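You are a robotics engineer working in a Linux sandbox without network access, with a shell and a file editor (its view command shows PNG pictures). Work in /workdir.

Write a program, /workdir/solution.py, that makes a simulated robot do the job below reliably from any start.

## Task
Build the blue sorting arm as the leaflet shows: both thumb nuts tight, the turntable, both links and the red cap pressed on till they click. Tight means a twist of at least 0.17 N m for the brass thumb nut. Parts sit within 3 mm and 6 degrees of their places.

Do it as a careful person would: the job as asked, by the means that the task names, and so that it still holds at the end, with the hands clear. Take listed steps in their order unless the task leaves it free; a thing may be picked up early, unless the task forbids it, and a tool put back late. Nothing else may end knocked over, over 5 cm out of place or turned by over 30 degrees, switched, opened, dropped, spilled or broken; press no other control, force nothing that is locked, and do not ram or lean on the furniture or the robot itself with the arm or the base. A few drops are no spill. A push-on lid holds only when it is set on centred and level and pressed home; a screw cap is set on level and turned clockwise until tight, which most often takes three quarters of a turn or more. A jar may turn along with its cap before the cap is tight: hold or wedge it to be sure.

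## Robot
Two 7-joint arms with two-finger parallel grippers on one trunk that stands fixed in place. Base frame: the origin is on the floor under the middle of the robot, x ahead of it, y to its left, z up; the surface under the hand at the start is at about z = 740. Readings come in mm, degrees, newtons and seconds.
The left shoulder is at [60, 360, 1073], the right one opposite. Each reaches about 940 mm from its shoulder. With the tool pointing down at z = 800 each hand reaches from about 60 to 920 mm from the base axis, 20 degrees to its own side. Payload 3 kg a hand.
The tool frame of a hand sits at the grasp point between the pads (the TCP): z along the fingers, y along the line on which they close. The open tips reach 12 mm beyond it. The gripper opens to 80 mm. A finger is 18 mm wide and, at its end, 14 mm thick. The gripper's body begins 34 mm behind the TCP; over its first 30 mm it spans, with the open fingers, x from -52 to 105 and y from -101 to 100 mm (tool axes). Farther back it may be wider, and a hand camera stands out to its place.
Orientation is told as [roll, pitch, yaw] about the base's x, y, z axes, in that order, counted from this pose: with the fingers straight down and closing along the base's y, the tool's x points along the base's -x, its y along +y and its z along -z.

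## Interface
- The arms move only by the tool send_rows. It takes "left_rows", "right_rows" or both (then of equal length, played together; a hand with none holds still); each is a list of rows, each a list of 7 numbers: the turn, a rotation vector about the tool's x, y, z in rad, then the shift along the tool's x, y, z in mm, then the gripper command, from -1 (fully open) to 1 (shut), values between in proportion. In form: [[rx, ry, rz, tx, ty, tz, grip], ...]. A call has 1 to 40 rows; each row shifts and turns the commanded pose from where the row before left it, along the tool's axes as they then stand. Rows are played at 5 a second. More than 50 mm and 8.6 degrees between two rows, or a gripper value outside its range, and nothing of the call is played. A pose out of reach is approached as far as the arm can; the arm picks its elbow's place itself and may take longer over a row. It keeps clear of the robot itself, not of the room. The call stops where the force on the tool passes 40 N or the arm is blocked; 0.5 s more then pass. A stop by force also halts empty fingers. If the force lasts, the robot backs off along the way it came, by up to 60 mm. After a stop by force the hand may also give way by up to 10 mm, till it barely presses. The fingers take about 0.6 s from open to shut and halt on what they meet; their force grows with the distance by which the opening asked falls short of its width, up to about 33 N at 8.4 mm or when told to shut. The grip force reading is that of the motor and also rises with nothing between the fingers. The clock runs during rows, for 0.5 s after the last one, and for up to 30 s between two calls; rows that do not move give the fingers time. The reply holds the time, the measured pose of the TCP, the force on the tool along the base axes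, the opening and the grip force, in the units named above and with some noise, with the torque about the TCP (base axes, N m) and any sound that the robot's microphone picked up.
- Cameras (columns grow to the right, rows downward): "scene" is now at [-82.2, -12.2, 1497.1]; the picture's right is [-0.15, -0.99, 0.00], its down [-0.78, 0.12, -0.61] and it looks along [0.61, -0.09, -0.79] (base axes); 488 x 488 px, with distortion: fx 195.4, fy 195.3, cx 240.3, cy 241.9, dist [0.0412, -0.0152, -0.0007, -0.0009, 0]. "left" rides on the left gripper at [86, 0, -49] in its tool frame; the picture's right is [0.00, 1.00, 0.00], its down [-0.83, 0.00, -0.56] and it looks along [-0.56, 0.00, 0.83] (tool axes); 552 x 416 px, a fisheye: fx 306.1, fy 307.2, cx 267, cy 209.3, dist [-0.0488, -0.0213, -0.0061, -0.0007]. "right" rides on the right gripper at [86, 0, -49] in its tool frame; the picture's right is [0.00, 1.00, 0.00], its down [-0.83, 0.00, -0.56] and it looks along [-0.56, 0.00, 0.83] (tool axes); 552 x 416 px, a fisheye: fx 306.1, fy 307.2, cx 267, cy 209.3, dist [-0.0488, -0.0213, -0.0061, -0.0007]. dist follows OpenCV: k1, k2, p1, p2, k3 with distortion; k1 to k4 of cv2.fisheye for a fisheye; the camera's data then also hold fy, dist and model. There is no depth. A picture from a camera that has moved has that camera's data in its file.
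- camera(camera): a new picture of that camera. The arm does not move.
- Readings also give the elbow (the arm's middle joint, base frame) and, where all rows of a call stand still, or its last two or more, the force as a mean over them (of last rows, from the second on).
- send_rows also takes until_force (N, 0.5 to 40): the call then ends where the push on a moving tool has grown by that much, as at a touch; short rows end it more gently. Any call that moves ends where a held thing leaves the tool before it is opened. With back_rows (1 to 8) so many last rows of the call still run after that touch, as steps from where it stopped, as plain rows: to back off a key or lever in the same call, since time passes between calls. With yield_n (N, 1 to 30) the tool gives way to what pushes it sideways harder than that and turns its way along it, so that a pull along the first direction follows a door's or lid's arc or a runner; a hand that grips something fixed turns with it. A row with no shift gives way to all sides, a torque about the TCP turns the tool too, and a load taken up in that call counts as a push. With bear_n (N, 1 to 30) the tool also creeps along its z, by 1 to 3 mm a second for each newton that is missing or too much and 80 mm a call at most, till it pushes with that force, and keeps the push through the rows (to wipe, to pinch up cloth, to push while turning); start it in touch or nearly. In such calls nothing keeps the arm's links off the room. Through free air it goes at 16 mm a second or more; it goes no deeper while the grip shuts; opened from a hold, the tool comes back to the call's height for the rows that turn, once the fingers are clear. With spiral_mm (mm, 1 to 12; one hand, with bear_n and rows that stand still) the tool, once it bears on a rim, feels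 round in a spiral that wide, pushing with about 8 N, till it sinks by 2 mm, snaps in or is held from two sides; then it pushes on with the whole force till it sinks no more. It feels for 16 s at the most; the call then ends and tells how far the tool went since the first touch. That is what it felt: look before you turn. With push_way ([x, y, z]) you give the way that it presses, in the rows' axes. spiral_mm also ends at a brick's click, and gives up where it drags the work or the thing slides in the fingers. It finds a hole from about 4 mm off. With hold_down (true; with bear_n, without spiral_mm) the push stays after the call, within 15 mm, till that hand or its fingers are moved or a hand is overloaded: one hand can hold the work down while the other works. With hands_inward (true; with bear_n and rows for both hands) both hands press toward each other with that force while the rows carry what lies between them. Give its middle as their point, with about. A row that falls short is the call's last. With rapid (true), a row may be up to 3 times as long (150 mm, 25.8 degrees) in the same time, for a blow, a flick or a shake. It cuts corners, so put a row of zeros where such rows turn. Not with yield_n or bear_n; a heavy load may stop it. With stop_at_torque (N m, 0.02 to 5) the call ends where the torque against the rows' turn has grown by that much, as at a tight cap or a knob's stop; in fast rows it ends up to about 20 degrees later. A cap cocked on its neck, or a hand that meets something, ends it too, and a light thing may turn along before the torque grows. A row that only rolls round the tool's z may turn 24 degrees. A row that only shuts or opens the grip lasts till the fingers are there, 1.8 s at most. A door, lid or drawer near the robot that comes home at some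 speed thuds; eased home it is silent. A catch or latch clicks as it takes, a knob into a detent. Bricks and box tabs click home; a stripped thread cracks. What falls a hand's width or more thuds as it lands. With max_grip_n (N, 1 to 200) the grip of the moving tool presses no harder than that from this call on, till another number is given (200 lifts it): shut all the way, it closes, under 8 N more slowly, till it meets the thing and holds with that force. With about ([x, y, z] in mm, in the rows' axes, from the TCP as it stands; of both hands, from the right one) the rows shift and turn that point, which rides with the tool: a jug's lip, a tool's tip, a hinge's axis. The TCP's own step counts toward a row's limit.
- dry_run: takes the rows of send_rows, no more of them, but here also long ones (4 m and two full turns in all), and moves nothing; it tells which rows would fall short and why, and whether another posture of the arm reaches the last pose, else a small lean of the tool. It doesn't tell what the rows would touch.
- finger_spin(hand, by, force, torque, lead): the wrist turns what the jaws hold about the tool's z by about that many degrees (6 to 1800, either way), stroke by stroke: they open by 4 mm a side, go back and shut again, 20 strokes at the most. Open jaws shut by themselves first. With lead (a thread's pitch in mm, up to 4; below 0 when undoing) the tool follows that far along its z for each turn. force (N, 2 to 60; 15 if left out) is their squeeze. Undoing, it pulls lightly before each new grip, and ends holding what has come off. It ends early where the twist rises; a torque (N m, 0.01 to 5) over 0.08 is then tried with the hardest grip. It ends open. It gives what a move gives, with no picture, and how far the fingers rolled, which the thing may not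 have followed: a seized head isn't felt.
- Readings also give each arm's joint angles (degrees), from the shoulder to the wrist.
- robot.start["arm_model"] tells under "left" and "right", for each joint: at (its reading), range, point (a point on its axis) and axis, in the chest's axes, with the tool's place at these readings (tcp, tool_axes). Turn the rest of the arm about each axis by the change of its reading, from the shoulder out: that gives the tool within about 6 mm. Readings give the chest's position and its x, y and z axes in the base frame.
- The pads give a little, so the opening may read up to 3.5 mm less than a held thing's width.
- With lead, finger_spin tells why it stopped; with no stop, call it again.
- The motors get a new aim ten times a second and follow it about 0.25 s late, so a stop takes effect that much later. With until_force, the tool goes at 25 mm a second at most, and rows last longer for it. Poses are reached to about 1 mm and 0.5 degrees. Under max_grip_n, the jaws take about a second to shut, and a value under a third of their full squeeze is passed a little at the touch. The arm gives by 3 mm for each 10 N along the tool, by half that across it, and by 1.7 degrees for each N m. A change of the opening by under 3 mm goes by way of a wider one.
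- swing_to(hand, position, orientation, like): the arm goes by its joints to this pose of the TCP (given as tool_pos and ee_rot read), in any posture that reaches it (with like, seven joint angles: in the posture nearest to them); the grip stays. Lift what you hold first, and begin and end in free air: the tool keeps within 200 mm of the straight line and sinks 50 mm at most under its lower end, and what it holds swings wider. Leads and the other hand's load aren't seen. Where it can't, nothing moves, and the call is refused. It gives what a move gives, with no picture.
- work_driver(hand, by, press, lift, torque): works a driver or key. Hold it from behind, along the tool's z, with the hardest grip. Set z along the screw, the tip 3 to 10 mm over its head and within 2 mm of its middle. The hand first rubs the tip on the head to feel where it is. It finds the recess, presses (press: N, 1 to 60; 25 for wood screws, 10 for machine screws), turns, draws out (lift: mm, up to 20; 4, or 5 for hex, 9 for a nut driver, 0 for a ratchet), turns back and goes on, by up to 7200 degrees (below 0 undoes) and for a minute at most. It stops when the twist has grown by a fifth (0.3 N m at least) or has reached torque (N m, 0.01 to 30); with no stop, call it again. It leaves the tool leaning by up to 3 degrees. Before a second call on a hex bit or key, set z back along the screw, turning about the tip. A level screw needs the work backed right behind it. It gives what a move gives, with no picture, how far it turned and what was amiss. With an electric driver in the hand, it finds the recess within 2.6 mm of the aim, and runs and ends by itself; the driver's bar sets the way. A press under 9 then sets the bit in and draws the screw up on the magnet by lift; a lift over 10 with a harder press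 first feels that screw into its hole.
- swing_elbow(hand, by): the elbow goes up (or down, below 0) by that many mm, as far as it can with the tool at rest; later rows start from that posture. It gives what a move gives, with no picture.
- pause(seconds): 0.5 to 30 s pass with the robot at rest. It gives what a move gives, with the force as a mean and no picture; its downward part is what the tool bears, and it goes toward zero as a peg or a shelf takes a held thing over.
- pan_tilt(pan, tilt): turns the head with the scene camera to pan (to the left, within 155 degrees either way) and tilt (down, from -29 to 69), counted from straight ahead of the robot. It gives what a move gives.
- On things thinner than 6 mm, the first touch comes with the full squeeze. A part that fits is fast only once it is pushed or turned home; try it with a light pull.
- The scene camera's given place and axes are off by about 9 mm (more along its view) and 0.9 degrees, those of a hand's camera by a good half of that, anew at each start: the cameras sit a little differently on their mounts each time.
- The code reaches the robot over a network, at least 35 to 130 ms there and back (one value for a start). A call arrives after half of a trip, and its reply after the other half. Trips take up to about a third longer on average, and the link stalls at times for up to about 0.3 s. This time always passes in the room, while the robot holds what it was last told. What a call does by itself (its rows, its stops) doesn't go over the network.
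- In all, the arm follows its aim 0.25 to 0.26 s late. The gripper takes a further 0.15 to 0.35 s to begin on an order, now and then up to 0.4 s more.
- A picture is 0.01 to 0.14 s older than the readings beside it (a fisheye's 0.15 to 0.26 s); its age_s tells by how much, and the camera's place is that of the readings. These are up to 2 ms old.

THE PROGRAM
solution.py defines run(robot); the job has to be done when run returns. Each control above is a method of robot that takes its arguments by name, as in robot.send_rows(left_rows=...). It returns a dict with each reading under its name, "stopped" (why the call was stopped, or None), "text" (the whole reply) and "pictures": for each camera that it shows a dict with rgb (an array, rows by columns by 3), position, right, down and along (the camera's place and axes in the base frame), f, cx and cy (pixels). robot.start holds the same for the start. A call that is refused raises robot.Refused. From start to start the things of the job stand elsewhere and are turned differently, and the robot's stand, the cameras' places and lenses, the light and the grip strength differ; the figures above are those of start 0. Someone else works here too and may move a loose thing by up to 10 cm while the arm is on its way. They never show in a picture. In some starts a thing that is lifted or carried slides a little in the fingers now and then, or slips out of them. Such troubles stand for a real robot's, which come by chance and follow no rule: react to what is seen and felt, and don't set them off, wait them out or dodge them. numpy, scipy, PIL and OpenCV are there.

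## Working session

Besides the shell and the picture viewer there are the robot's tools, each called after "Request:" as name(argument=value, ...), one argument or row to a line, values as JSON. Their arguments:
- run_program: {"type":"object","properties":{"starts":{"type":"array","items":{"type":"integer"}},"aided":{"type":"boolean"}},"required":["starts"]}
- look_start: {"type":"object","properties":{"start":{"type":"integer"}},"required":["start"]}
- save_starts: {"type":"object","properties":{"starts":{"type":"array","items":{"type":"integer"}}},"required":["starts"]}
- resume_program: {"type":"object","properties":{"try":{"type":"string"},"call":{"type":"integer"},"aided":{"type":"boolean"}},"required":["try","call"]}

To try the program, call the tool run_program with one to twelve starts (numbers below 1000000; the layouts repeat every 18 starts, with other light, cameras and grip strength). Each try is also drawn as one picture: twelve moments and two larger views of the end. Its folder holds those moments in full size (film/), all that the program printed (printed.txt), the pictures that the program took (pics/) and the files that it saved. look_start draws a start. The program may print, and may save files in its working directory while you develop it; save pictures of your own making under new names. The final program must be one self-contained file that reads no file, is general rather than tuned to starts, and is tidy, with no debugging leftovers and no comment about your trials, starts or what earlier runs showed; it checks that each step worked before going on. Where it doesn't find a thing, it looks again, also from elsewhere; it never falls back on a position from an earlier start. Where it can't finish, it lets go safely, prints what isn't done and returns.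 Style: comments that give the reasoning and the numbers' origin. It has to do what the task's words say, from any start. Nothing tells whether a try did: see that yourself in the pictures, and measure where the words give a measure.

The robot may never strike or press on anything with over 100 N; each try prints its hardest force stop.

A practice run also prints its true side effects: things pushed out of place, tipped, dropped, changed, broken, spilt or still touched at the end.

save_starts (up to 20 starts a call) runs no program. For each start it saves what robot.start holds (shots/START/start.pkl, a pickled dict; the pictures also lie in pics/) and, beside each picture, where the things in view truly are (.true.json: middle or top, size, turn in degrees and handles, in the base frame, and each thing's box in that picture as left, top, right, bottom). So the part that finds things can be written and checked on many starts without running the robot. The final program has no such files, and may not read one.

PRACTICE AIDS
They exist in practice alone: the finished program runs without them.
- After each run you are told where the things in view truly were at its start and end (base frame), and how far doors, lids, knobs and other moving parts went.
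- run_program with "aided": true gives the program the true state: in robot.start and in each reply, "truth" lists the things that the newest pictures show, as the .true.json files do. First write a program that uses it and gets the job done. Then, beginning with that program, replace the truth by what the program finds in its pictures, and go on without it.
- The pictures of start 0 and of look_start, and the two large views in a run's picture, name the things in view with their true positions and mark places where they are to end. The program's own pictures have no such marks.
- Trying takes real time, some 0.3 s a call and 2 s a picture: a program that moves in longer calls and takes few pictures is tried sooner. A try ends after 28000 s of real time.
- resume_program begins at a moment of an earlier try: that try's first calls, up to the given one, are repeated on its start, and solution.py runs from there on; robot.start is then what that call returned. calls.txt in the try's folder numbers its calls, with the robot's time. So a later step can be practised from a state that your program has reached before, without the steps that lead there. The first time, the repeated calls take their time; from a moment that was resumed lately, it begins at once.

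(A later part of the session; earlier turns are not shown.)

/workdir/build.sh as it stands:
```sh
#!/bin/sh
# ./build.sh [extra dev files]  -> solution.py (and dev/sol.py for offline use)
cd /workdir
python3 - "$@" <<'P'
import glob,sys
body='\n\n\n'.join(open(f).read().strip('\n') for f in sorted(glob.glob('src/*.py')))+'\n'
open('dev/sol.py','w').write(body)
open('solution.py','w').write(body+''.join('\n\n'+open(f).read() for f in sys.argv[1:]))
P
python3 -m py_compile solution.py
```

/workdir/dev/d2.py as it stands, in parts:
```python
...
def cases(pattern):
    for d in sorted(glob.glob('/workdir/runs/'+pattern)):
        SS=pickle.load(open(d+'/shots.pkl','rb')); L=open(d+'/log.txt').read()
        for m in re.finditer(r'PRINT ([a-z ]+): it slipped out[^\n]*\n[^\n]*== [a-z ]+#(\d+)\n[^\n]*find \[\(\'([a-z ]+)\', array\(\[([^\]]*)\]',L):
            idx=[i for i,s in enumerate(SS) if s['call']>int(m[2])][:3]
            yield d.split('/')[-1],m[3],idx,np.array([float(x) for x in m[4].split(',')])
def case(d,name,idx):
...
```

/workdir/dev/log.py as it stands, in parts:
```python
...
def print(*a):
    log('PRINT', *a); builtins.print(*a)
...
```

```bash
cd /workdir; cat dev/d2.py dev/d1.py dev/st.py dev/x5.py dev/log.py dev/ed.py
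```

```text
"""cases: the three views after each drop"""
from data import *
import re
from h1 import WORDS
def cases(pattern):
    for d in sorted(glob.glob('/workdir/runs/'+pattern)):
        SS=pickle.load(open(d+'/shots.pkl','rb')); L=open(d+'/log.txt').read()
        for m in re.finditer(r'PRINT ([a-z ]+): it slipped out[^\n]*\n[^\n]*== [a-z ]+#(\d+)\n[^\n]*find \[\(\'([a-z ]+)\', array\(\[([^\]]*)\]',L):
            idx=[i for i,s in enumerate(SS) if s['call']>int(m[2])][:3]
            yield d.split('/')[-1],m[3],idx,np.array([float(x) for x in m[4].split(',')])
def case(d,name,idx):
    V=load(d,idx); views=[V[i] for i in idx]; room=Room([])
    for t,p in zip((room.base,room.board,room.racks,room.leaflet,*room.parts),views[-1].poses): t.pose=p
    for p,f in zip(room.parts,views[-1].shot.get('flags') or []): p.fitted,p.fast=f
    for w in views: w.camera.mount=w.shot['mount']
    part=next(p for p in room.parts if p.name==name)
    e=Eyes.__new__(Eyes); e.room=room
    others=[p for p in room.parts if p.kind is part.kind and p is not part and p.pose is not None]
    SS=pickle.load(open('/workdir/runs/'+d+'/shots.pkl','rb'))
    ts=[t for s in SS[idx[0]:idx[0]+8] for t in s['truth'] or [] if WORDS[part.kind.name] in t['name'] and all(norm(o.middle-t['centre'])>8 for o in others)]
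    return e,room,part,views,ts[0] if ts else None
if __name__=='__main__':
    C=[c for p in ('020_*','028_*','033_*','036_*') for c in cases(p)]
    for c in C: print(c)
    d,name,idx,last=next(c for c in C if c[0]=='036_start54')
    e,room,part,views,t=case(d,name,idx); print(t)
    known=room.things(part); spot=np.r_[last[:2],760]
    print(patches(part.kind,views,known,room.board.pose,spot,200,749))
    ims=[]
    for v in views:
        im=v.rgb.copy(); im[v.tint('white')]=(255,0,0); im[v.covered(known)]//=2; ims+= [im]
    grid(ims,'/workdir/v/a.png',3)
    for f in e.candidates(part,views,spot,200): print(f[:2],f[2] is not None and p6(f[2]))
from data import *
import re
ims=[]
for n,c in ((54,(449,92,757)),(58,(667,-38,826)),(59,(669,-22,790)),(29,(617,-223,812)),(56,(660,96,757)),(64,(718,113,756))):
    d=f'036_start{n}'; SS=pickle.load(open(f'/workdir/runs/{d}/shots.pkl','rb'))
    L=open(f'/workdir/runs/{d}/log.txt').read(); call=int(re.findall(r'DROP.*?== [a-z ]+#(\d+)',L,re.S)[-1])
    idx=[i for i,s in enumerate(SS) if s['call']>call][:3]; print(n,idx)
    V=load(d,idx)
    for i in idx: ims.append(draw(V[i],[],c,110,1.5,text=str(n)))
grid(ims,'/workdir/v/a.png',6)
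"""state(run, i): job rebuilt with the kinematic Mock at a logged picture"""
from mock import *
def state(d,i):
    SS=pickle.load(open('/workdir/runs/'+d+'/shots.pkl','rb')); n=int(d.split('start')[1]); s=SS[i]
    r=Mock(n%18); job=Job(r); room=job.room
    for t,p in zip((room.base,room.board,room.racks,room.leaflet,*room.parts),s['poses']): t.pose=p
    for p,f in zip(room.parts,s['flags']): p.fitted,p.fast=f
    for k,(a,(o,p)) in enumerate(zip(room.arms,s['arms'])):
        a.pose=a.aim=p; a.opening=a.asked=o; a.joints=s['joints'][k] if 'joints' in s else a.chain.solve(p[None])[0][0]
        m=r.arms[a.side]; m.pose,m.joints,m.opening=p,a.joints,o
    return job,SS
def p6(T):
    return None if T is None else np.r_[T[:3, 3], Rotation.from_matrix(T[:3, :3]).as_euler('xyz', degrees=True)].round(1)
# practice: let parts go in mid-carry, to exercise the recovery
RNG = np.random.default_rng(int.from_bytes(os.urandom(4), 'big'))
ARMED = [False]; TRIED = set()
def arm_drop(s, a, berths, thorough):
    ARMED[0] = a.part.name not in TRIED and RNG.random() < 0.3
    TRIED.add(a.part.name)
wrap(Job, 'bring', arm_drop)
_send = Arm.send
def send(self, poses=(), still=2, **options):
    if ARMED[0] and self.part and not options and len(poses) > 3:
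        ARMED[0] = False
        k = int(RNG.integers(1, min(len(poses), 36) + 1))
        way = ([*poses] + [poses[-1]] * 3)[:k + 3]
        rows = self.rows(way); key = self.side + '_rows'
        for row in rows[key][k - 1:]: row[6] = 1 - 2 * min(self.opening + 8, 80) / 80
        log('  DROP', self.part.name, 'row', k, 'of', len(poses), 'at', apply(way[k] @ self.hold, self.part.shape.middle))
        self.read(self.robot.send_rows(**rows)); self.aim = way[-1]
        self.play([self.aim] * 4); self.stopped = 'held thing left'; self.aim = self.pose
        return self.mind_load()
    return _send(self, poses, still, **options)
Arm.send = send
# ---- dev tail: logging and saving of views
import pickle, time, os, traceback, builtins
LOG = open('log.txt', 'w')
CLOCK = [0.0]; TRUTH = [None]
np.set_printoptions(suppress=True, linewidth=200, precision=1)
def log(*a):
    builtins.print(f'[{CLOCK[0]:6.1f}]', *a, file=LOG, flush=True)
def print(*a):
    log('PRINT', *a); builtins.print(*a)
def p6(T):
    return None if T is None else np.r_[T[:3, 3], Rotation.from_matrix(T[:3, :3]).as_euler('xyz', degrees=True)].round(1)
def d6(T):
    return untwist(T) * np.repeat([1, 180 / math.pi], 3)
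SHOTS = []
class Tap:
    def __init__(s, r): s.r = r; s.start = r.start; s.Refused = r.Refused; s.last = None; s.n = 0
    def __getattr__(s, k):
        f = getattr(s.r, k)
        def g(**kw):
            s.n += 1
            out = f(**kw)
            if k == 'camera': s.last = out
            CLOCK[0] = out.get('clock', CLOCK[0])
            if out.get('truth'): TRUTH[0] = out['truth']
            side = kw.get('hand') or ('left' if 'left_rows' in kw else 'right')
            opts = {a: b for a, b in kw.items() if a in ('until_force', 'bear_n', 'spiral_mm', 'yield_n', 'by')}
            if k != 'dry_run' and k != 'camera' and (out.get('stopped') or out.get('heard') or 'bear_n' in opts or 'by' in opts):
                log(f'      #{s.n}', opts, np.array(out[side + '_tool_pos']), 'F', np.array(out[side + '_force']), 'o', out[side + '_opening'],
                    str(out.get('stopped') or '').replace('the force on the tool changed by as much as was asked', 'touch')[:70].split(';')[0], 'HEARD ' + str(out['heard']) if out.get('heard') else '',
                    out.get('fingers rolled', ''))
            if k == 'dry_run' and 'every row' not in out['text']: log('      dry', out['text'][:150])
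            return out
        return g
WORDS = {'large servo': 'large servo', 'clamp plate': 'clamp', 'thumb nut': 'nut', 'turntable': 'turntable', 'side plate': 'side', 'small servo': 'small', 'bridge': 'bridge', 'link': 'link', 'electromagnet': 'electro', 'wooden head': 'head', 'forearm': 'forearm', 'red cap': 'cap'}
def true(part, pose=None):
    pose = part.pose if pose is None else pose
    ts = [t for t in TRUTH[0] or [] if WORDS[part.kind.name] in t['name']]
    if not ts or pose is None: return ''
    m = apply(pose, part.shape.middle); t = min(ts, key=lambda t: norm(m - t['centre']))
    return f"err {m - t['centre']} tilt {angle(pose[:3, 2], Z):.0f}/{t['tilt']} yaw {bearing(pose[:3, 0]):.0f}/{t['yaw'] + 90:.0f}"
def wrap(cls, name, before=None, after=None):
    f = getattr(cls, name)
    def g(self, *a, **k):
        if before: before(self, *a, **k)
        out = f(self, *a, **k)
        if after: after(out, self, *a, **k)
        return out
    setattr(cls, name, g)
def shot(v, self, arm):
    r = arm.robot.last; v.number = len(SHOTS)
    SHOTS.append(dict(side=arm.side, call=arm.robot.n, tool=arm.pose, given=arm.camera.given, mount=arm.camera.mount, truth=r.get('truth'), tag=traceback.extract_stack()[-3].name + '/' + traceback.extract_stack()[-5].name,
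                      pic={k: x for k, x in r['pictures'][arm.side].items() if k != 'rgb'}, arms=[(a.opening, a.pose) for a in self.room.arms], joints=[a.joints for a in self.room.arms], holds=[a.part and a.hold for a in self.room.arms],
                      flags=[(p.fitted, p.fast) for p in self.room.parts], poses=[t.pose for t in (self.room.base, self.room.board, self.room.racks, self.room.leaflet, *self.room.parts)]))
    pickle.dump(SHOTS, open('shots.pkl', 'wb'))
wrap(Eyes, 'picture', None, shot)
SHARES = []
_refine = refine
def refine(*a, **k):
    SHARES.append(_refine(*a, **k)); return SHARES[-1]
def surveyed(out, self):
    log('base', p6(self.room.base.pose), 'leaflet', p6(inv(self.room.base.pose) @ self.room.leaflet.pose))
    for p in self.room.parts:
        if p.rack is None or p.pose is None or p.kind is FOREARM: log('  ', p.name, p6(p.pose))
wrap(Eyes, 'survey', None, surveyed)
wrap(Eyes, 'measure', None, lambda out, s, p: log(f'  measure v{len(SHOTS) - 1}', p.name, out, f'{SHARES[-1]:.2f}', p6(p.pose), true(p)))
wrap(Eyes, 'verify', None, lambda out, s, p, raised=0: log(f'  verify v{len(SHOTS) - 1}', out, f'{SHARES[-1]:.2f}', p.pose is not None and d6(inv(s.room.base.pose @ p.place) @ p.pose), true(p), 'base', p6(s.room.base.pose)[[0, 1, 5]]))
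H = [None]
wrap(Eyes, 'measure_hold', lambda s, a, t=0: (H.__setitem__(0, a.hold), SHARES.clear()), lambda out, s, a, t=0: log(f'  hold v{len(SHOTS) - 1}', np.round([SHARES[0], max(SHARES[-3:])], 2).tolist(), len(SHARES) > 4 and 'TWO' or '', 'change', np.r_[apply(a.hold, a.part.kind.centre) - apply(H[0], a.part.kind.centre), d6(a.hold @ inv(H[0]))[3:]], true(a.part)))
wrap(Eyes, 'find_lost', lambda s: s.room.lost() and log('  find', [(p.name, p.last_seen) for p in s.room.lost()]))
wrap(Job, 'advance', lambda s, p: log('==', p.name, f'#{s.room.arms[0].robot.n}'))
wrap(Job, 'take', lambda s, p, c, out: log('  take', c.arm.side, 'w', c.width, 'tcp', (inv(c.pose) @ c.tool)[:3, 3], 'tilt %.0f yaw %.0f cost %.1f' % (angle(c.tool[:3, 2], -Z), bearing(-c.tool[:3, 0]), c.cost),
                                          'home' if c.berth.final else f'STOPOVER {c.berth.poses[0][:3, 3]} steep {p.kind.steepness(c.berth.poses[0]):.0f}'),
     lambda out, s, p, c, o: log('  taken o', c.arm.opening, 'miss', d6(c.arm.hold @ inv(inv(c.tool) @ c.pose))))
wrap(Job, 'seat', lambda s, a, entry, home: log('  seat at', p6(home @ a.hold), 'tilt %.0f' % angle(a.pose[:3, 2], -Z), f'#{a.robot.n}'),
     lambda out, s, a, entry, home: log(f'  seated short {out:.1f}', 'click' if a.clicked else '', d6(inv(home @ a.hold) @ a.pose @ a.hold)))
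wrap(Job, 'press', None, lambda out, s, a, entry, home: log('  pressed', 'click' if a.clicked else 'NO CLICK', d6(inv(home @ a.hold) @ a.pose @ a.hold)))
PUSH = []
def pushed(out, s, a, entry, home):
    log('  pushed', 'click' if a.clicked else 'NO CLICK', ' '.join(PUSH[1:])); PUSH.clear()
def glided(out, a, pose, step=8, **k):
    if PUSH:
        d = apply(inv(PUSH[0][0]), apply(a.pose @ a.hold, LINK_HOLE)) - LINK_HOLE; way = PUSH[0][1]
        PUSH.append(('\n         ' if step > 3 else '') + '%.1f,%.1f/%.1f%s' % (d @ PUSH[0][0][:3, :3].T @ way, d[2], -a.force @ way, '!' * a.clicked))
wrap(Job, 'push_on', lambda s, a, entry, home: (PUSH.clear(), PUSH.append((home @ a.hold, unit(home[:3, 3] - entry[:3, 3])))), pushed)
wrap(Arm, 'glide', None, glided)
wrap(Job, 'push', lambda s, p, a, tool, move: log('  PUSH', p.name, a.side, 'tilt %.0f' % angle(tool[:3, 2], -Z), 'tool', tool[:3, 3], 'move', move))
wrap(Job, 'insert', None, lambda out, s, a, berth, pose: out or log('  INSERT FAILED'))
wrap(Job, 'lower', None, lambda out, s, a, pose: log('  lowered', d6(inv(pose) @ a.pose @ a.hold), 'tilt %.0f' % angle(a.pose[:3, 2], -Z)))
wrap(Arm, 'swing', None, lambda out, s, q: log('      swing', s.side, out, np.degrees(q).round(), s.stopped))
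wrap(Eyes, 'shown', None, lambda out, s, p, v: out[0] < 0.55 and out[1] > 60 and log('      shown', p.name, f'{out[0]:.2f} {out[1]:.0f}'))
def succeeds(what, action, *arguments):
    try: action(*arguments)
    except Exception as fault:
        print(f'{what}: {fault}')
        if not isinstance(fault, Trouble): log('Error', traceback.format_exc())
        return False
    return True
_play = Arm.play
def play(self, poses, **options):
    _play(self, poses, **options)
    d = apart(self.pose, self.aim)
    if not options and (d[0] > 8 or d[1] > 4) and len(poses) < 40: log('      lag', self.side, len(poses), np.round(d, 1), np.degrees(self.joints).round())
Arm.play = play
_run = run
def run(robot):
    try: _run(Tap(robot))
    except Exception:
        log(traceback.format_exc()); builtins.print(traceback.format_exc()[-600:])
    log('end, cpu', round(time.process_time()), 'pictures', len(SHOTS))
def sub(f, old, new):
    f='/workdir/src/'+f if '/' not in f else f
    s = open(f).read()
    assert s.count(old) == 1, (f, old, s.count(old))
    open(f, 'w').write(s.replace(old, new))
def cut(f, a, b, new):
    f='/workdir/src/'+f if '/' not in f else f
    s = open(f).read(); assert s.count(a)==1,(f,a,s.count(a)); i = s.index(a); j = s.index(b, i) if b else len(s)
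    open(f, 'w').write(s[:i] + new + s[j:])
```

```bash
cd /workdir; cp -r src src_v6; cat src/10_geometry.py; cat dev/data.py
```

```text
"""Build the blue sorting arm as its leaflet shows.

The hand cameras are first calibrated on the kit's base.  Then each part, in the leaflet's order,
is found and measured by fitting its model to the pictures, carried with a grip that is clear at
both ends, felt into its place, and looked at again.  A part that lies the wrong way up is first
set down the right way; one that slid, fell or did not go home is found and fitted anew.

Lengths are in mm, angles in degrees, forces in N.  A pose is a 4 x 4 matrix in the base frame.
"""
import collections
import functools
import itertools
import math

import cv2
import numpy as np
from scipy.spatial import ConvexHull, cKDTree
from scipy.spatial.transform import Rotation


class Trouble(Exception):
    """An attempt has failed; after a fresh look another may succeed."""


# --------------------------------------------------------------------------------------------
# Poses
# --------------------------------------------------------------------------------------------

X, Y, Z = np.eye(3)
SAME = np.eye(4)


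def norm(v):
    return np.linalg.norm(v, axis=-1)


def unit(v):
    v = np.asarray(v, float)
    return v / (norm(v)[..., None] + 1e-12)


def angle(a, b):
    return np.degrees(np.arccos(np.clip((unit(a) * unit(b)).sum(-1), -1, 1)))


def bearing(v):
    return np.degrees(np.arctan2(v[..., 1], v[..., 0]))


def frame(axes=None, place=(0, 0, 0)):
    pose = np.eye(4)
    if axes is not None:
        pose[:3, :3] = axes
    pose[:3, 3] = place
    return pose


def shift(*place):
    return frame(None, place if len(place) == 3 else place[0])


def spin(axis, degrees, about=(0, 0, 0)):
    axes = Rotation.from_rotvec(unit(axis) * math.radians(degrees)).as_matrix()
    return frame(axes, about - axes @ about)


YAWS = np.array([spin(Z, yaw) for yaw in range(0, 360, 30)])


def align(a, b, about=(0, 0, 0)):
    """The smallest turn that takes direction a to b."""
    axis = np.cross(unit(a), unit(b))
    if norm(axis) < 1e-6:
        axis = np.cross(a, X if abs(unit(a)[0]) < 0.9 else Y)
    return spin(axis, angle(a, b), about)


def inv(pose):
    return frame(pose[:3, :3].T, -pose[:3, :3].T @ pose[:3, 3])


def apply(pose, points):
    return np.asarray(points) @ pose[:3, :3].T + pose[:3, 3]


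def moved(poses, points):
    """Points under many poses at once."""
    return points @ poses[..., :3, :3].swapaxes(-1, -2) + poses[..., None, :3, 3]


def twist(v):
    """Pose from a shift and a rotation vector (rad); untwist is the reverse."""
    return frame(Rotation.from_rotvec(v[3:]).as_matrix(), v[:3])


def untwist(pose):
    return np.r_[pose[:3, 3], Rotation.from_matrix(pose[:3, :3]).as_rotvec()]


def apart(a, b, point=(0, 0, 0)):
    """Distance (of a point that rides with them) and angle between two poses."""
    cosine = (np.trace(a[:3, :3].T @ b[:3, :3]) - 1) / 2
    return norm(apply(a, point) - apply(b, point)), math.degrees(math.acos(np.clip(cosine, -1, 1)))


def between(a, b, step, turn=8.0):
    """Poses on the straight way from a to b, without a, at most step mm and turn degrees apart."""
    way = untwist(inv(a) @ b)
    count = max(1, math.ceil(max(norm(way[:3]) / step, math.degrees(norm(way[3:])) / turn)))
    return [a @ twist(way * k / count) for k in range(1, count + 1)]


# --------------------------------------------------------------------------------------------
# Shapes: unions of convex prisms with holes
# --------------------------------------------------------------------------------------------

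class Solid:
    """A convex body between two outlines.  Paint only adds edges and colour to a face."""

    def __init__(self, low, high, colour=None, holes=(), smooth=False, paint=False):
        self.low, self.high, self.colour = low, high, colour
        self.holes, self.smooth, self.paint = holes, smooth, paint
        self.corners = np.vstack([low, high])
        end = np.cross(low[1] - low[0], low[2] - low[1])
        normals = unit(np.vstack([np.cross(np.roll(low, -1, 0) - low, high - low), end, end]))
        on = np.vstack([low, low[:1], high[:1]])
        normals *= np.sign(((on - self.corners.mean(0)) * normals).sum(1))[:, None]
        self.planes = np.c_[normals, (normals * on).sum(1)]

    def edges(self, step):
        """Points along the edges, each with the edge's direction."""
        found = [np.zeros((0, 6))]
        if self.smooth:
            for ring in (self.low, self.high):
                middle = ring.mean(0)
                u, v = ring[0] - middle, ring[len(ring) // 4] - middle
                count = max(8, round(2 * math.pi * norm(u) / step))
                a = (np.arange(count)[:, None] + 0.5) * 2 * math.pi / count
                found.append(np.c_[middle + u * np.cos(a) + v * np.sin(a),
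                                   unit(v * np.cos(a) - u * np.sin(a))])
            return np.vstack(found)
        ends = np.vstack([np.roll(self.low, -1, 0), np.roll(self.high, -1, 0), self.high])
        for a, b in zip(np.vstack([self.low, self.high, self.low]), ends):
            count = max(round(norm(b - a) / step), int(norm(b - a) > 2.2))
            along = (np.arange(count)[:, None] + 0.5) / max(count, 1)
            found.append(np.c_[a + (b - a) * along, np.tile(unit(b - a), (count, 1))])
        return np.vstack(found)

    def outline(self):
        """Corners, with points between them on long edges, which a fisheye bends."""
        return np.vstack([self.corners, self.edges(15.0)[:, :3]])

    def skin(self, step):
        """Points on all faces and edges."""
        def spread(a, b):
            count = math.ceil(np.max(norm(b - a)) / step) + 1
            return np.linspace(a, b, count).reshape(-1, 3)

        rims = [spread(ring, np.roll(ring, -1, 0)) for ring in (self.low, self.high)]
        return np.vstack([spread(*rims)] + [spread(rim, rim.mean(0) + 0 * rim) for rim in rims])


def prism(outline, start, end, axis='z', colour=None, **more):
    """An outline drawn out along an axis: (x, y) along z, (x, z) along y."""
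    order = {'z': [0, 1, 2], 'y': [0, 2, 1]}[axis]
    low, high = (np.c_[outline, np.full(len(outline), float(h))][:, order] for h in (start, end))
    return Solid(low, high, colour, **more)


def box(xs, ys, zs, colour=None, **more):
    """Each extent is a pair of limits, or a width about zero."""
    (x0, x1), (y0, y1), zs = (sorted(v) if np.ndim(v) else (-v / 2, v / 2) for v in (xs, ys, zs))
    return prism([(x0, y0), (x1, y0), (x1, y1), (x0, y1)], *zs, 'z', colour, **more)


def rod(diameter, start, end, colour=None, at=(0, 0), axis='z', **more):
    a = np.linspace(0, 2 * math.pi, 24 if diameter > 12 else 12, endpoint=False)
    ring = np.c_[np.cos(a), np.sin(a)] * diameter / 2 + at
    return prism(ring, start, end, axis, colour, smooth=True, **more)


def around(middle, width):
    return middle - width / 2, middle + width / 2


def thin(points, cell):
    """One point of each cell of a grid."""
    return points[np.unique(np.round(points / cell).astype(int), axis=0, return_index=True)[1]]


class Shape:
    """Solids together, with what the cameras and the collision tests need; step is the spacing of points on edges."""

    def __init__(self, solids, step=2.0):
        self.solids, self.step = solids, step
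        self.bodies = [s for s in solids if not s.paint]
        self.holes = [(i, hole) for i, body in enumerate(self.bodies) for hole in body.holes]
        every = self.bodies + [hole for _, hole in self.holes]
        self.planes = np.vstack([s.planes for s in every])
        self.first = np.cumsum([0] + [len(s.planes) for s in every])[:-1]
        self.sign = np.where(np.arange(len(self.planes)) < sum(len(s.planes) for s in self.bodies), 1, -1)
        self.corners = np.vstack([s.corners for s in self.bodies])
        self.low, self.high = self.corners.min(0), self.corners.max(0)
        self.middle = (self.low + self.high) / 2
        self.radius = norm(self.corners - self.middle).max()

    def inside(self, points):
        within = np.maximum.reduceat(points @ self.planes[:, :3].T - self.planes[:, 3], self.first, 1) < 1e-6
        for j, (i, _) in enumerate(self.holes, len(self.bodies)):
            within[:, i] &= ~within[:, j]
        return within[:, :len(self.bodies)].any(1)

    def hides(self, points, eye, slack=0.2):
        """Which points the shape hides from the eye; slack keeps it from hiding its own skin."""
        gap = self.planes[:, 3] - slack * self.sign - points @ self.planes[:, :3].T
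        rate = (eye - points) @ self.planes[:, :3].T + 1e-9
        cut = gap / rate
        enter = np.maximum(np.maximum.reduceat(np.where(rate < 0, cut, -1e9), self.first, 1), 0)
        leave = np.minimum(np.minimum.reduceat(np.where(rate > 0, cut, 1e9), self.first, 1), 1)
        hit = enter < leave
        for j, (i, _) in enumerate(self.holes, len(self.bodies)):
            hit[:, i] &= (enter[:, j] > enter[:, i]) | (leave[:, j] < leave[:, i])
        return hit[:, :len(self.bodies)].any(1)

    def edges(self):
        """True edges only: a small ring round a seam between flush solids lies just half inside."""
        found = []
        a = np.arange(24)[:, None] * math.pi / 12 + 0.1
        for solid in self.solids + [hole for _, hole in self.holes]:
            edge = solid.edges(self.step)
            u = unit(np.cross(edge[:, 3:], (0.31, 0.53, 0.79)))[:, None]
            ring = edge[:, None, :3] + 0.45 * (u * np.cos(a) + np.cross(edge[:, None, 3:], u) * np.sin(a))
            count = self.inside(ring.reshape(-1, 3)).reshape(-1, 24).sum(1)
            found.append(edge[solid.paint | ((count % 24 > 0) & (abs(count - 12) > 1))])
        return np.vstack(found)

    def shafts(self):
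        """Points along the axes of the round bodies, with direction and radius."""
        found = [np.zeros((0, 7))]
        for body in self.bodies:
            if body.smooth:
                a, b = body.low.mean(0), body.high.mean(0)
                count = max(1, round(norm(b - a) / self.step))
                points = a + (b - a) * (np.arange(count)[:, None] + 0.5) / count
                found.append(np.c_[points, np.tile([*unit(b - a), norm(body.low[0] - a)], (count, 1))])
        return np.vstack(found)

    def lines(self, eye):
        """The edges, and the outlines of the round bodies as seen from the eye."""
        middle, axis, radius = self.shafts[:, :3], self.shafts[:, 3:6], self.shafts[:, 6:]
        out = eye - middle
        out -= axis * (out * axis).sum(1, keepdims=True)
        near = np.minimum(radius / (norm(out)[:, None] + 1e-9), 1)
        side = np.cross(axis, unit(out)) * np.sqrt(1 - near ** 2)
        return np.vstack([self.edges] + [np.c_[middle + radius * (unit(out) * near + k * side), axis]
                                         for k in (1, -1)])

    def aspects(self):
        """Directions all round the shape; for each, 64 of the lines seen from there, and their full count."""
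        k = np.arange(200) + 0.5
        ways = np.c_[np.sqrt(1 - (k / 100 - 1) ** 2)[:, None] * np.c_[np.cos(2.4 * k), np.sin(2.4 * k)], k / 100 - 1]
        seen = [lines[~self.hides(lines[:, :3], eye)]
                for eye in self.middle + ways * (200 + self.radius) for lines in [self.lines(eye)]]
        return (ways, np.array([s[np.linspace(0, len(s) - 1, 64).astype(int)] for s in seen]),
                np.array([len(s) for s in seen]))

    def cloud(self):
        """Points on the surface, dense along the edges, for collision tests.  Slabs add edges only."""
        faces = [thin(s.skin(3.0), 5.0) for s in self.bodies if np.sort(np.ptp(s.corners, axis=0))[1] < 100]
        edges = [s.edges(2.5)[:, :3] for s in self.bodies]
        return thin(np.vstack([self.corners] + edges + faces), 1.6)
"""offline access to logged views"""
import pickle,glob,time
from fake import *
def save(name,rgb,k=1):
    if k!=1: rgb=cv2.resize(rgb,None,fx=k,fy=k,interpolation=cv2.INTER_CUBIC)
    cv2.imwrite(name,np.ascontiguousarray(np.clip(rgb,0,255).astype(np.uint8)[:,:,::-1]))
def load(run,only=None):
    d=glob.glob(f'/workdir/runs/{run}')[0]; S=pickle.load(open(d+'/shots.pkl','rb'))
    fs=[f for f in sorted(glob.glob(d+'/pics/*.png'),key=lambda f:int(f.split('/')[-1].split('_')[0])) if '/000_' not in f and 'scene' not in f]
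    cams={}; V=[]
    for i,(s,f) in enumerate(zip(S,fs)):
        assert s['side'] in f.split('/')[-1]
        if only is not None and i not in only: V.append(None); continue
        rgb=cv2.imread(f)[:,:,::-1].copy()
        if s['side'] not in cams:
            c=cams[s['side']]=Camera(dict(s['pic'],rgb=rgb),s['tool']); c.given=s['given']; c.mount=s['mount']
        hands=[Thing(hand_shape(round(o),side==s['side']),p) for side,(o,p) in zip(('left','right'),s['arms'])]
        v=View(rgb,cams[s['side']],s['tool'],hands); v.rgb=rgb; v.tag=s['tag']; v.side=s['side']; v.truth=s['truth']; v.number=i; v.poses=s['poses']; v.shot=s
        V.append(v)
    return V
def truths(V):
    T={}
    for v in V:
        for t in v.truth or []:
            if not any(n==t['name'] and norm(np.array(c)-t['centre'])<5 for n,c in T): T[(t['name'],tuple(t['centre']))]=t
    return list(T.values())
def draw(v,things,centre=None,half=None,k=2,others=(),gamma=.8,text=''):
    if centre is None: A=np.array([[k,0,0],[0,k,0.]]); size=(int(552*k),int(416*k))
    else:
        c=v.project(np.array(centre,float)); A=np.array([[k,0,k*(half-c[0])],[0,k,k*(half-c[1])]]); size=(int(2*half*k),)*2
    im=cv2.warpAffine(v.rgb,A,size,flags=cv2.INTER_CUBIC); im=(255*(im/255.)**gamma).astype(np.uint8)
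    for t in things:
        if t.pose is None: continue
        px=v.trace(t,[o for o in [*things,*others] if o is not t and o.pose is not None])[1]
        for p in px@A[:,:2].T+A[:,2]: cv2.circle(im,(int(round(p[0])),int(round(p[1]))),1,(255,255,0),-1)
    cv2.putText(im,f'{v.number} {text}',(3,14),0,.5,(255,0,0),1)
    return im
def grid(ims,out,cols=4):
    H=max(i.shape[0] for i in ims);W=max(i.shape[1] for i in ims)
    ims=[np.pad(i,((0,H-i.shape[0]),(0,W-i.shape[1]),(0,0))) for i in ims]
    while len(ims)%cols: ims.append(ims[0]*0)
    save(out,np.vstack([np.hstack(ims[i:i+cols]) for i in range(0,len(ims),cols)]))
RUNS=['016_start19']+[f'017_start{n}' for n in (36,38,40,41,43,46,47,48,52,53)]
def startof(run): return int(run.split('start')[1])
def p6(T): return np.round(np.r_[T[:3,3],Rotation.from_matrix(T[:3,:3]).as_euler('xyz',degrees=True)],2)
np.set_printoptions(suppress=True,linewidth=200,precision=2)
def calibrated(run,fixed=False):
    V=load(run); B=shift(*BS[startof(run)%18],749)
    base=Thing(BASE,B.copy()); vs=[v for v in V if v.tag in('calib','first','over')]
    cams=list({id(v.camera):v.camera for v in vs}.values())
    fit([base],vs,[],(.01,.01,.01,.01,.01,.01) if fixed else (10,10,.3,.1,.1,3),(24,18,14,10,8,6,4,3,2,2,2),cameras=cams)
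    return V,base,B
```

```bash
cd /workdir/dev; export OMP_NUM_THREADS=1 OPENBLAS_NUM_THREADS=1; (cd ..; ./build.sh); python3 d1.py; python3 -c "
from d2 import *
for c in [c for p in ('020_*','028_*','033_*','036_*') for c in cases(p)]:
    e,room,part,views,t=case(*c[:3]); print(c[0],c[1],c[2],c[3], t and (t['centre'],t['tilt']))
"
```

```text
54 [22, 23, 24]
58 [92, 93, 94]
59 [99, 100, 101]
29 [136, 137, 138]
56 [60, 61, 62]
64 [38, 39, 40]
028_start23 right thumb nut [41, 42, 43] [731.6 411.4 773.2] ([731.0, 411.0, 747.0], 0)
028_start23 right thumb nut [49, 50, 51] [731.7 411.6 793. ] ([709.0, 434.0, 747.0], 0)
028_start23 right side plate [72, 73, 74] [685.4  94.3 903.5] ([655.0, 242.0, 769.0], 90)
028_start23 right small servo [96, 97, 98] [650.  267.3 807.3] ([651.0, 280.0, 763.0], 90)
028_start23 forearm [192, 193, 194] [ 701.  -179.4  826. ] ([702.0, -179.0, 786.0], 0)
028_start30 wooden head [118, 119, 120] [ 533.1 -287.4  887.6] ([562.0, -408.0, 764.0], 0)
028_start33 electromagnet [98, 99, 100] [455.   -5.4 825.7] ([455.0, -4.0, 780.0], 0)
028_start34 electromagnet [168, 169, 170] [429.    7.8 858.1] ([430.0, 37.0, 759.0], 89)
028_start35 left thumb nut [28, 29, 30] [510.1 -87.1 789.8] ([508.0, -88.0, 756.0], 0)
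033_start63 large servo [18, 19, 20] [688.7 -46.9 850.6] ([590.0, 22.0, 759.0], 90)
033_start63 left side plate [72, 73, 74] [727.7 -21.8 905.5] ([762.0, 92.0, 762.0], 90)
036_start26 right thumb nut [39, 40, 41] [ 448.8 -200.6 1052.4] ([442.0, -119.0, 756.0], 0)
036_start26 right small servo [82, 83, 84] [611.9  24.5 903. ] ([603.0, 154.0, 763.0], 90)
036_start26 bridge [102, 103, 104] [ 581.2 -122.9  884.3] ([572.0, -142.0, 763.0], 7)
036_start26 wooden head [136, 137, 138] [472.8 -30.2 912.3] ([278.0, -15.0, 13.0], 90)
036_start29 left small servo [72, 73, 74] [ 618.2 -109.6  903.1] ([611.0, 15.0, 763.0], 90)
036_start29 right link [102, 103, 104] [ 658.5 -118.9  948.6] ([695.0, -10.0, 791.0], 90)
036_start29 forearm [136, 137, 138] [ 561.5 -143.8  936.8] ([617.0, -223.0, 812.0], 36)
036_start54 clamp plate [22, 23, 24] [486.2  32.6 821.6] ([449.0, 92.0, 757.0], 17)
036_start55 right thumb nut [37, 38, 39] [ 618.7 -151.4  841.8] ([611.0, -141.0, 807.0], 31)
036_start55 right side plate [68, 69, 70] [628.6 -87.6 901.4] ([648.0, -13.0, 776.0], 26)
036_start55 left side plate [82, 83, 84] [617.4 -64.6 873.9] ([618.0, -63.0, 834.0], 0)
036_start55 right link [112, 113, 114] [ 618.7 -179.4  928.3] ([705.0, -106.0, 763.0], 90)
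036_start56 left thumb nut [28, 29, 30] [619.4  61.8 842.2] ([596.0, 98.0, 756.0], 0)
036_start56 right side plate [60, 61, 62] [626.9   2.8 904.3] ([651.0, 90.0, 757.0], 78)
036_start57 right thumb nut [30, 31, 32] [504.4 -25.4 842.7] ([404.0, -12.0, 756.0], 0)
036_start57 left side plate [68, 69, 70] [568.7  37.7 873.9] ([568.0, 38.0, 834.0], 0)
036_start58 large servo [20, 21, 22] [659.5 -82.4 849.4] ([629.0, -50.0, 781.0], 0)
036_start58 turntable [60, 61, 62] [ 561.6 -239.5  839.3] ([545.0, -264.0, 759.0], 0)
036_start58 left small servo [92, 93, 94] [669.2 -60.9 903.1] ([667.0, -38.0, 826.0], 90)
036_start59 turntable [50, 51, 52] [660.1  45.2 839.9] ([622.0, 12.0, 767.0], 0)
036_start59 right link [99, 100, 101] [667.5 -28.5 879.4] ([669.0, -30.0, 791.0], 88)
036_start61 left thumb nut [43, 44, 45] [489.5 106.2 841.6] ([452.0, 96.0, 764.0], 0)
036_start61 left small servo [85, 86, 87] [512.  124.6 889.8] ([537.0, 259.0, 760.0], 90)
036_start61 electromagnet [127, 128, 129] [407.2  55.2 904.8] ([400.0, 57.0, 847.0], 0)
036_start64 clamp plate [24, 25, 26] [611.4  92.  826.4] ([589.0, 127.0, 756.0], 4)
036_start64 left thumb nut [38, 39, 40] [668.5  59.2 844.3] ([718.0, 112.0, 756.0], 0)
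036_start67 large servo [16, 17, 18] [680.4 -96.3 818.7] ([637.0, -93.0, 774.0], 109)
036_start67 electromagnet [116, 117, 118] [528.5 -88.6 850.2] ([502.0, -85.0, 780.0], 0)
036_start68 left thumb nut [33, 34, 35] [621.7  77.5 843.9] ([573.0, 112.0, 756.0], 0)
```

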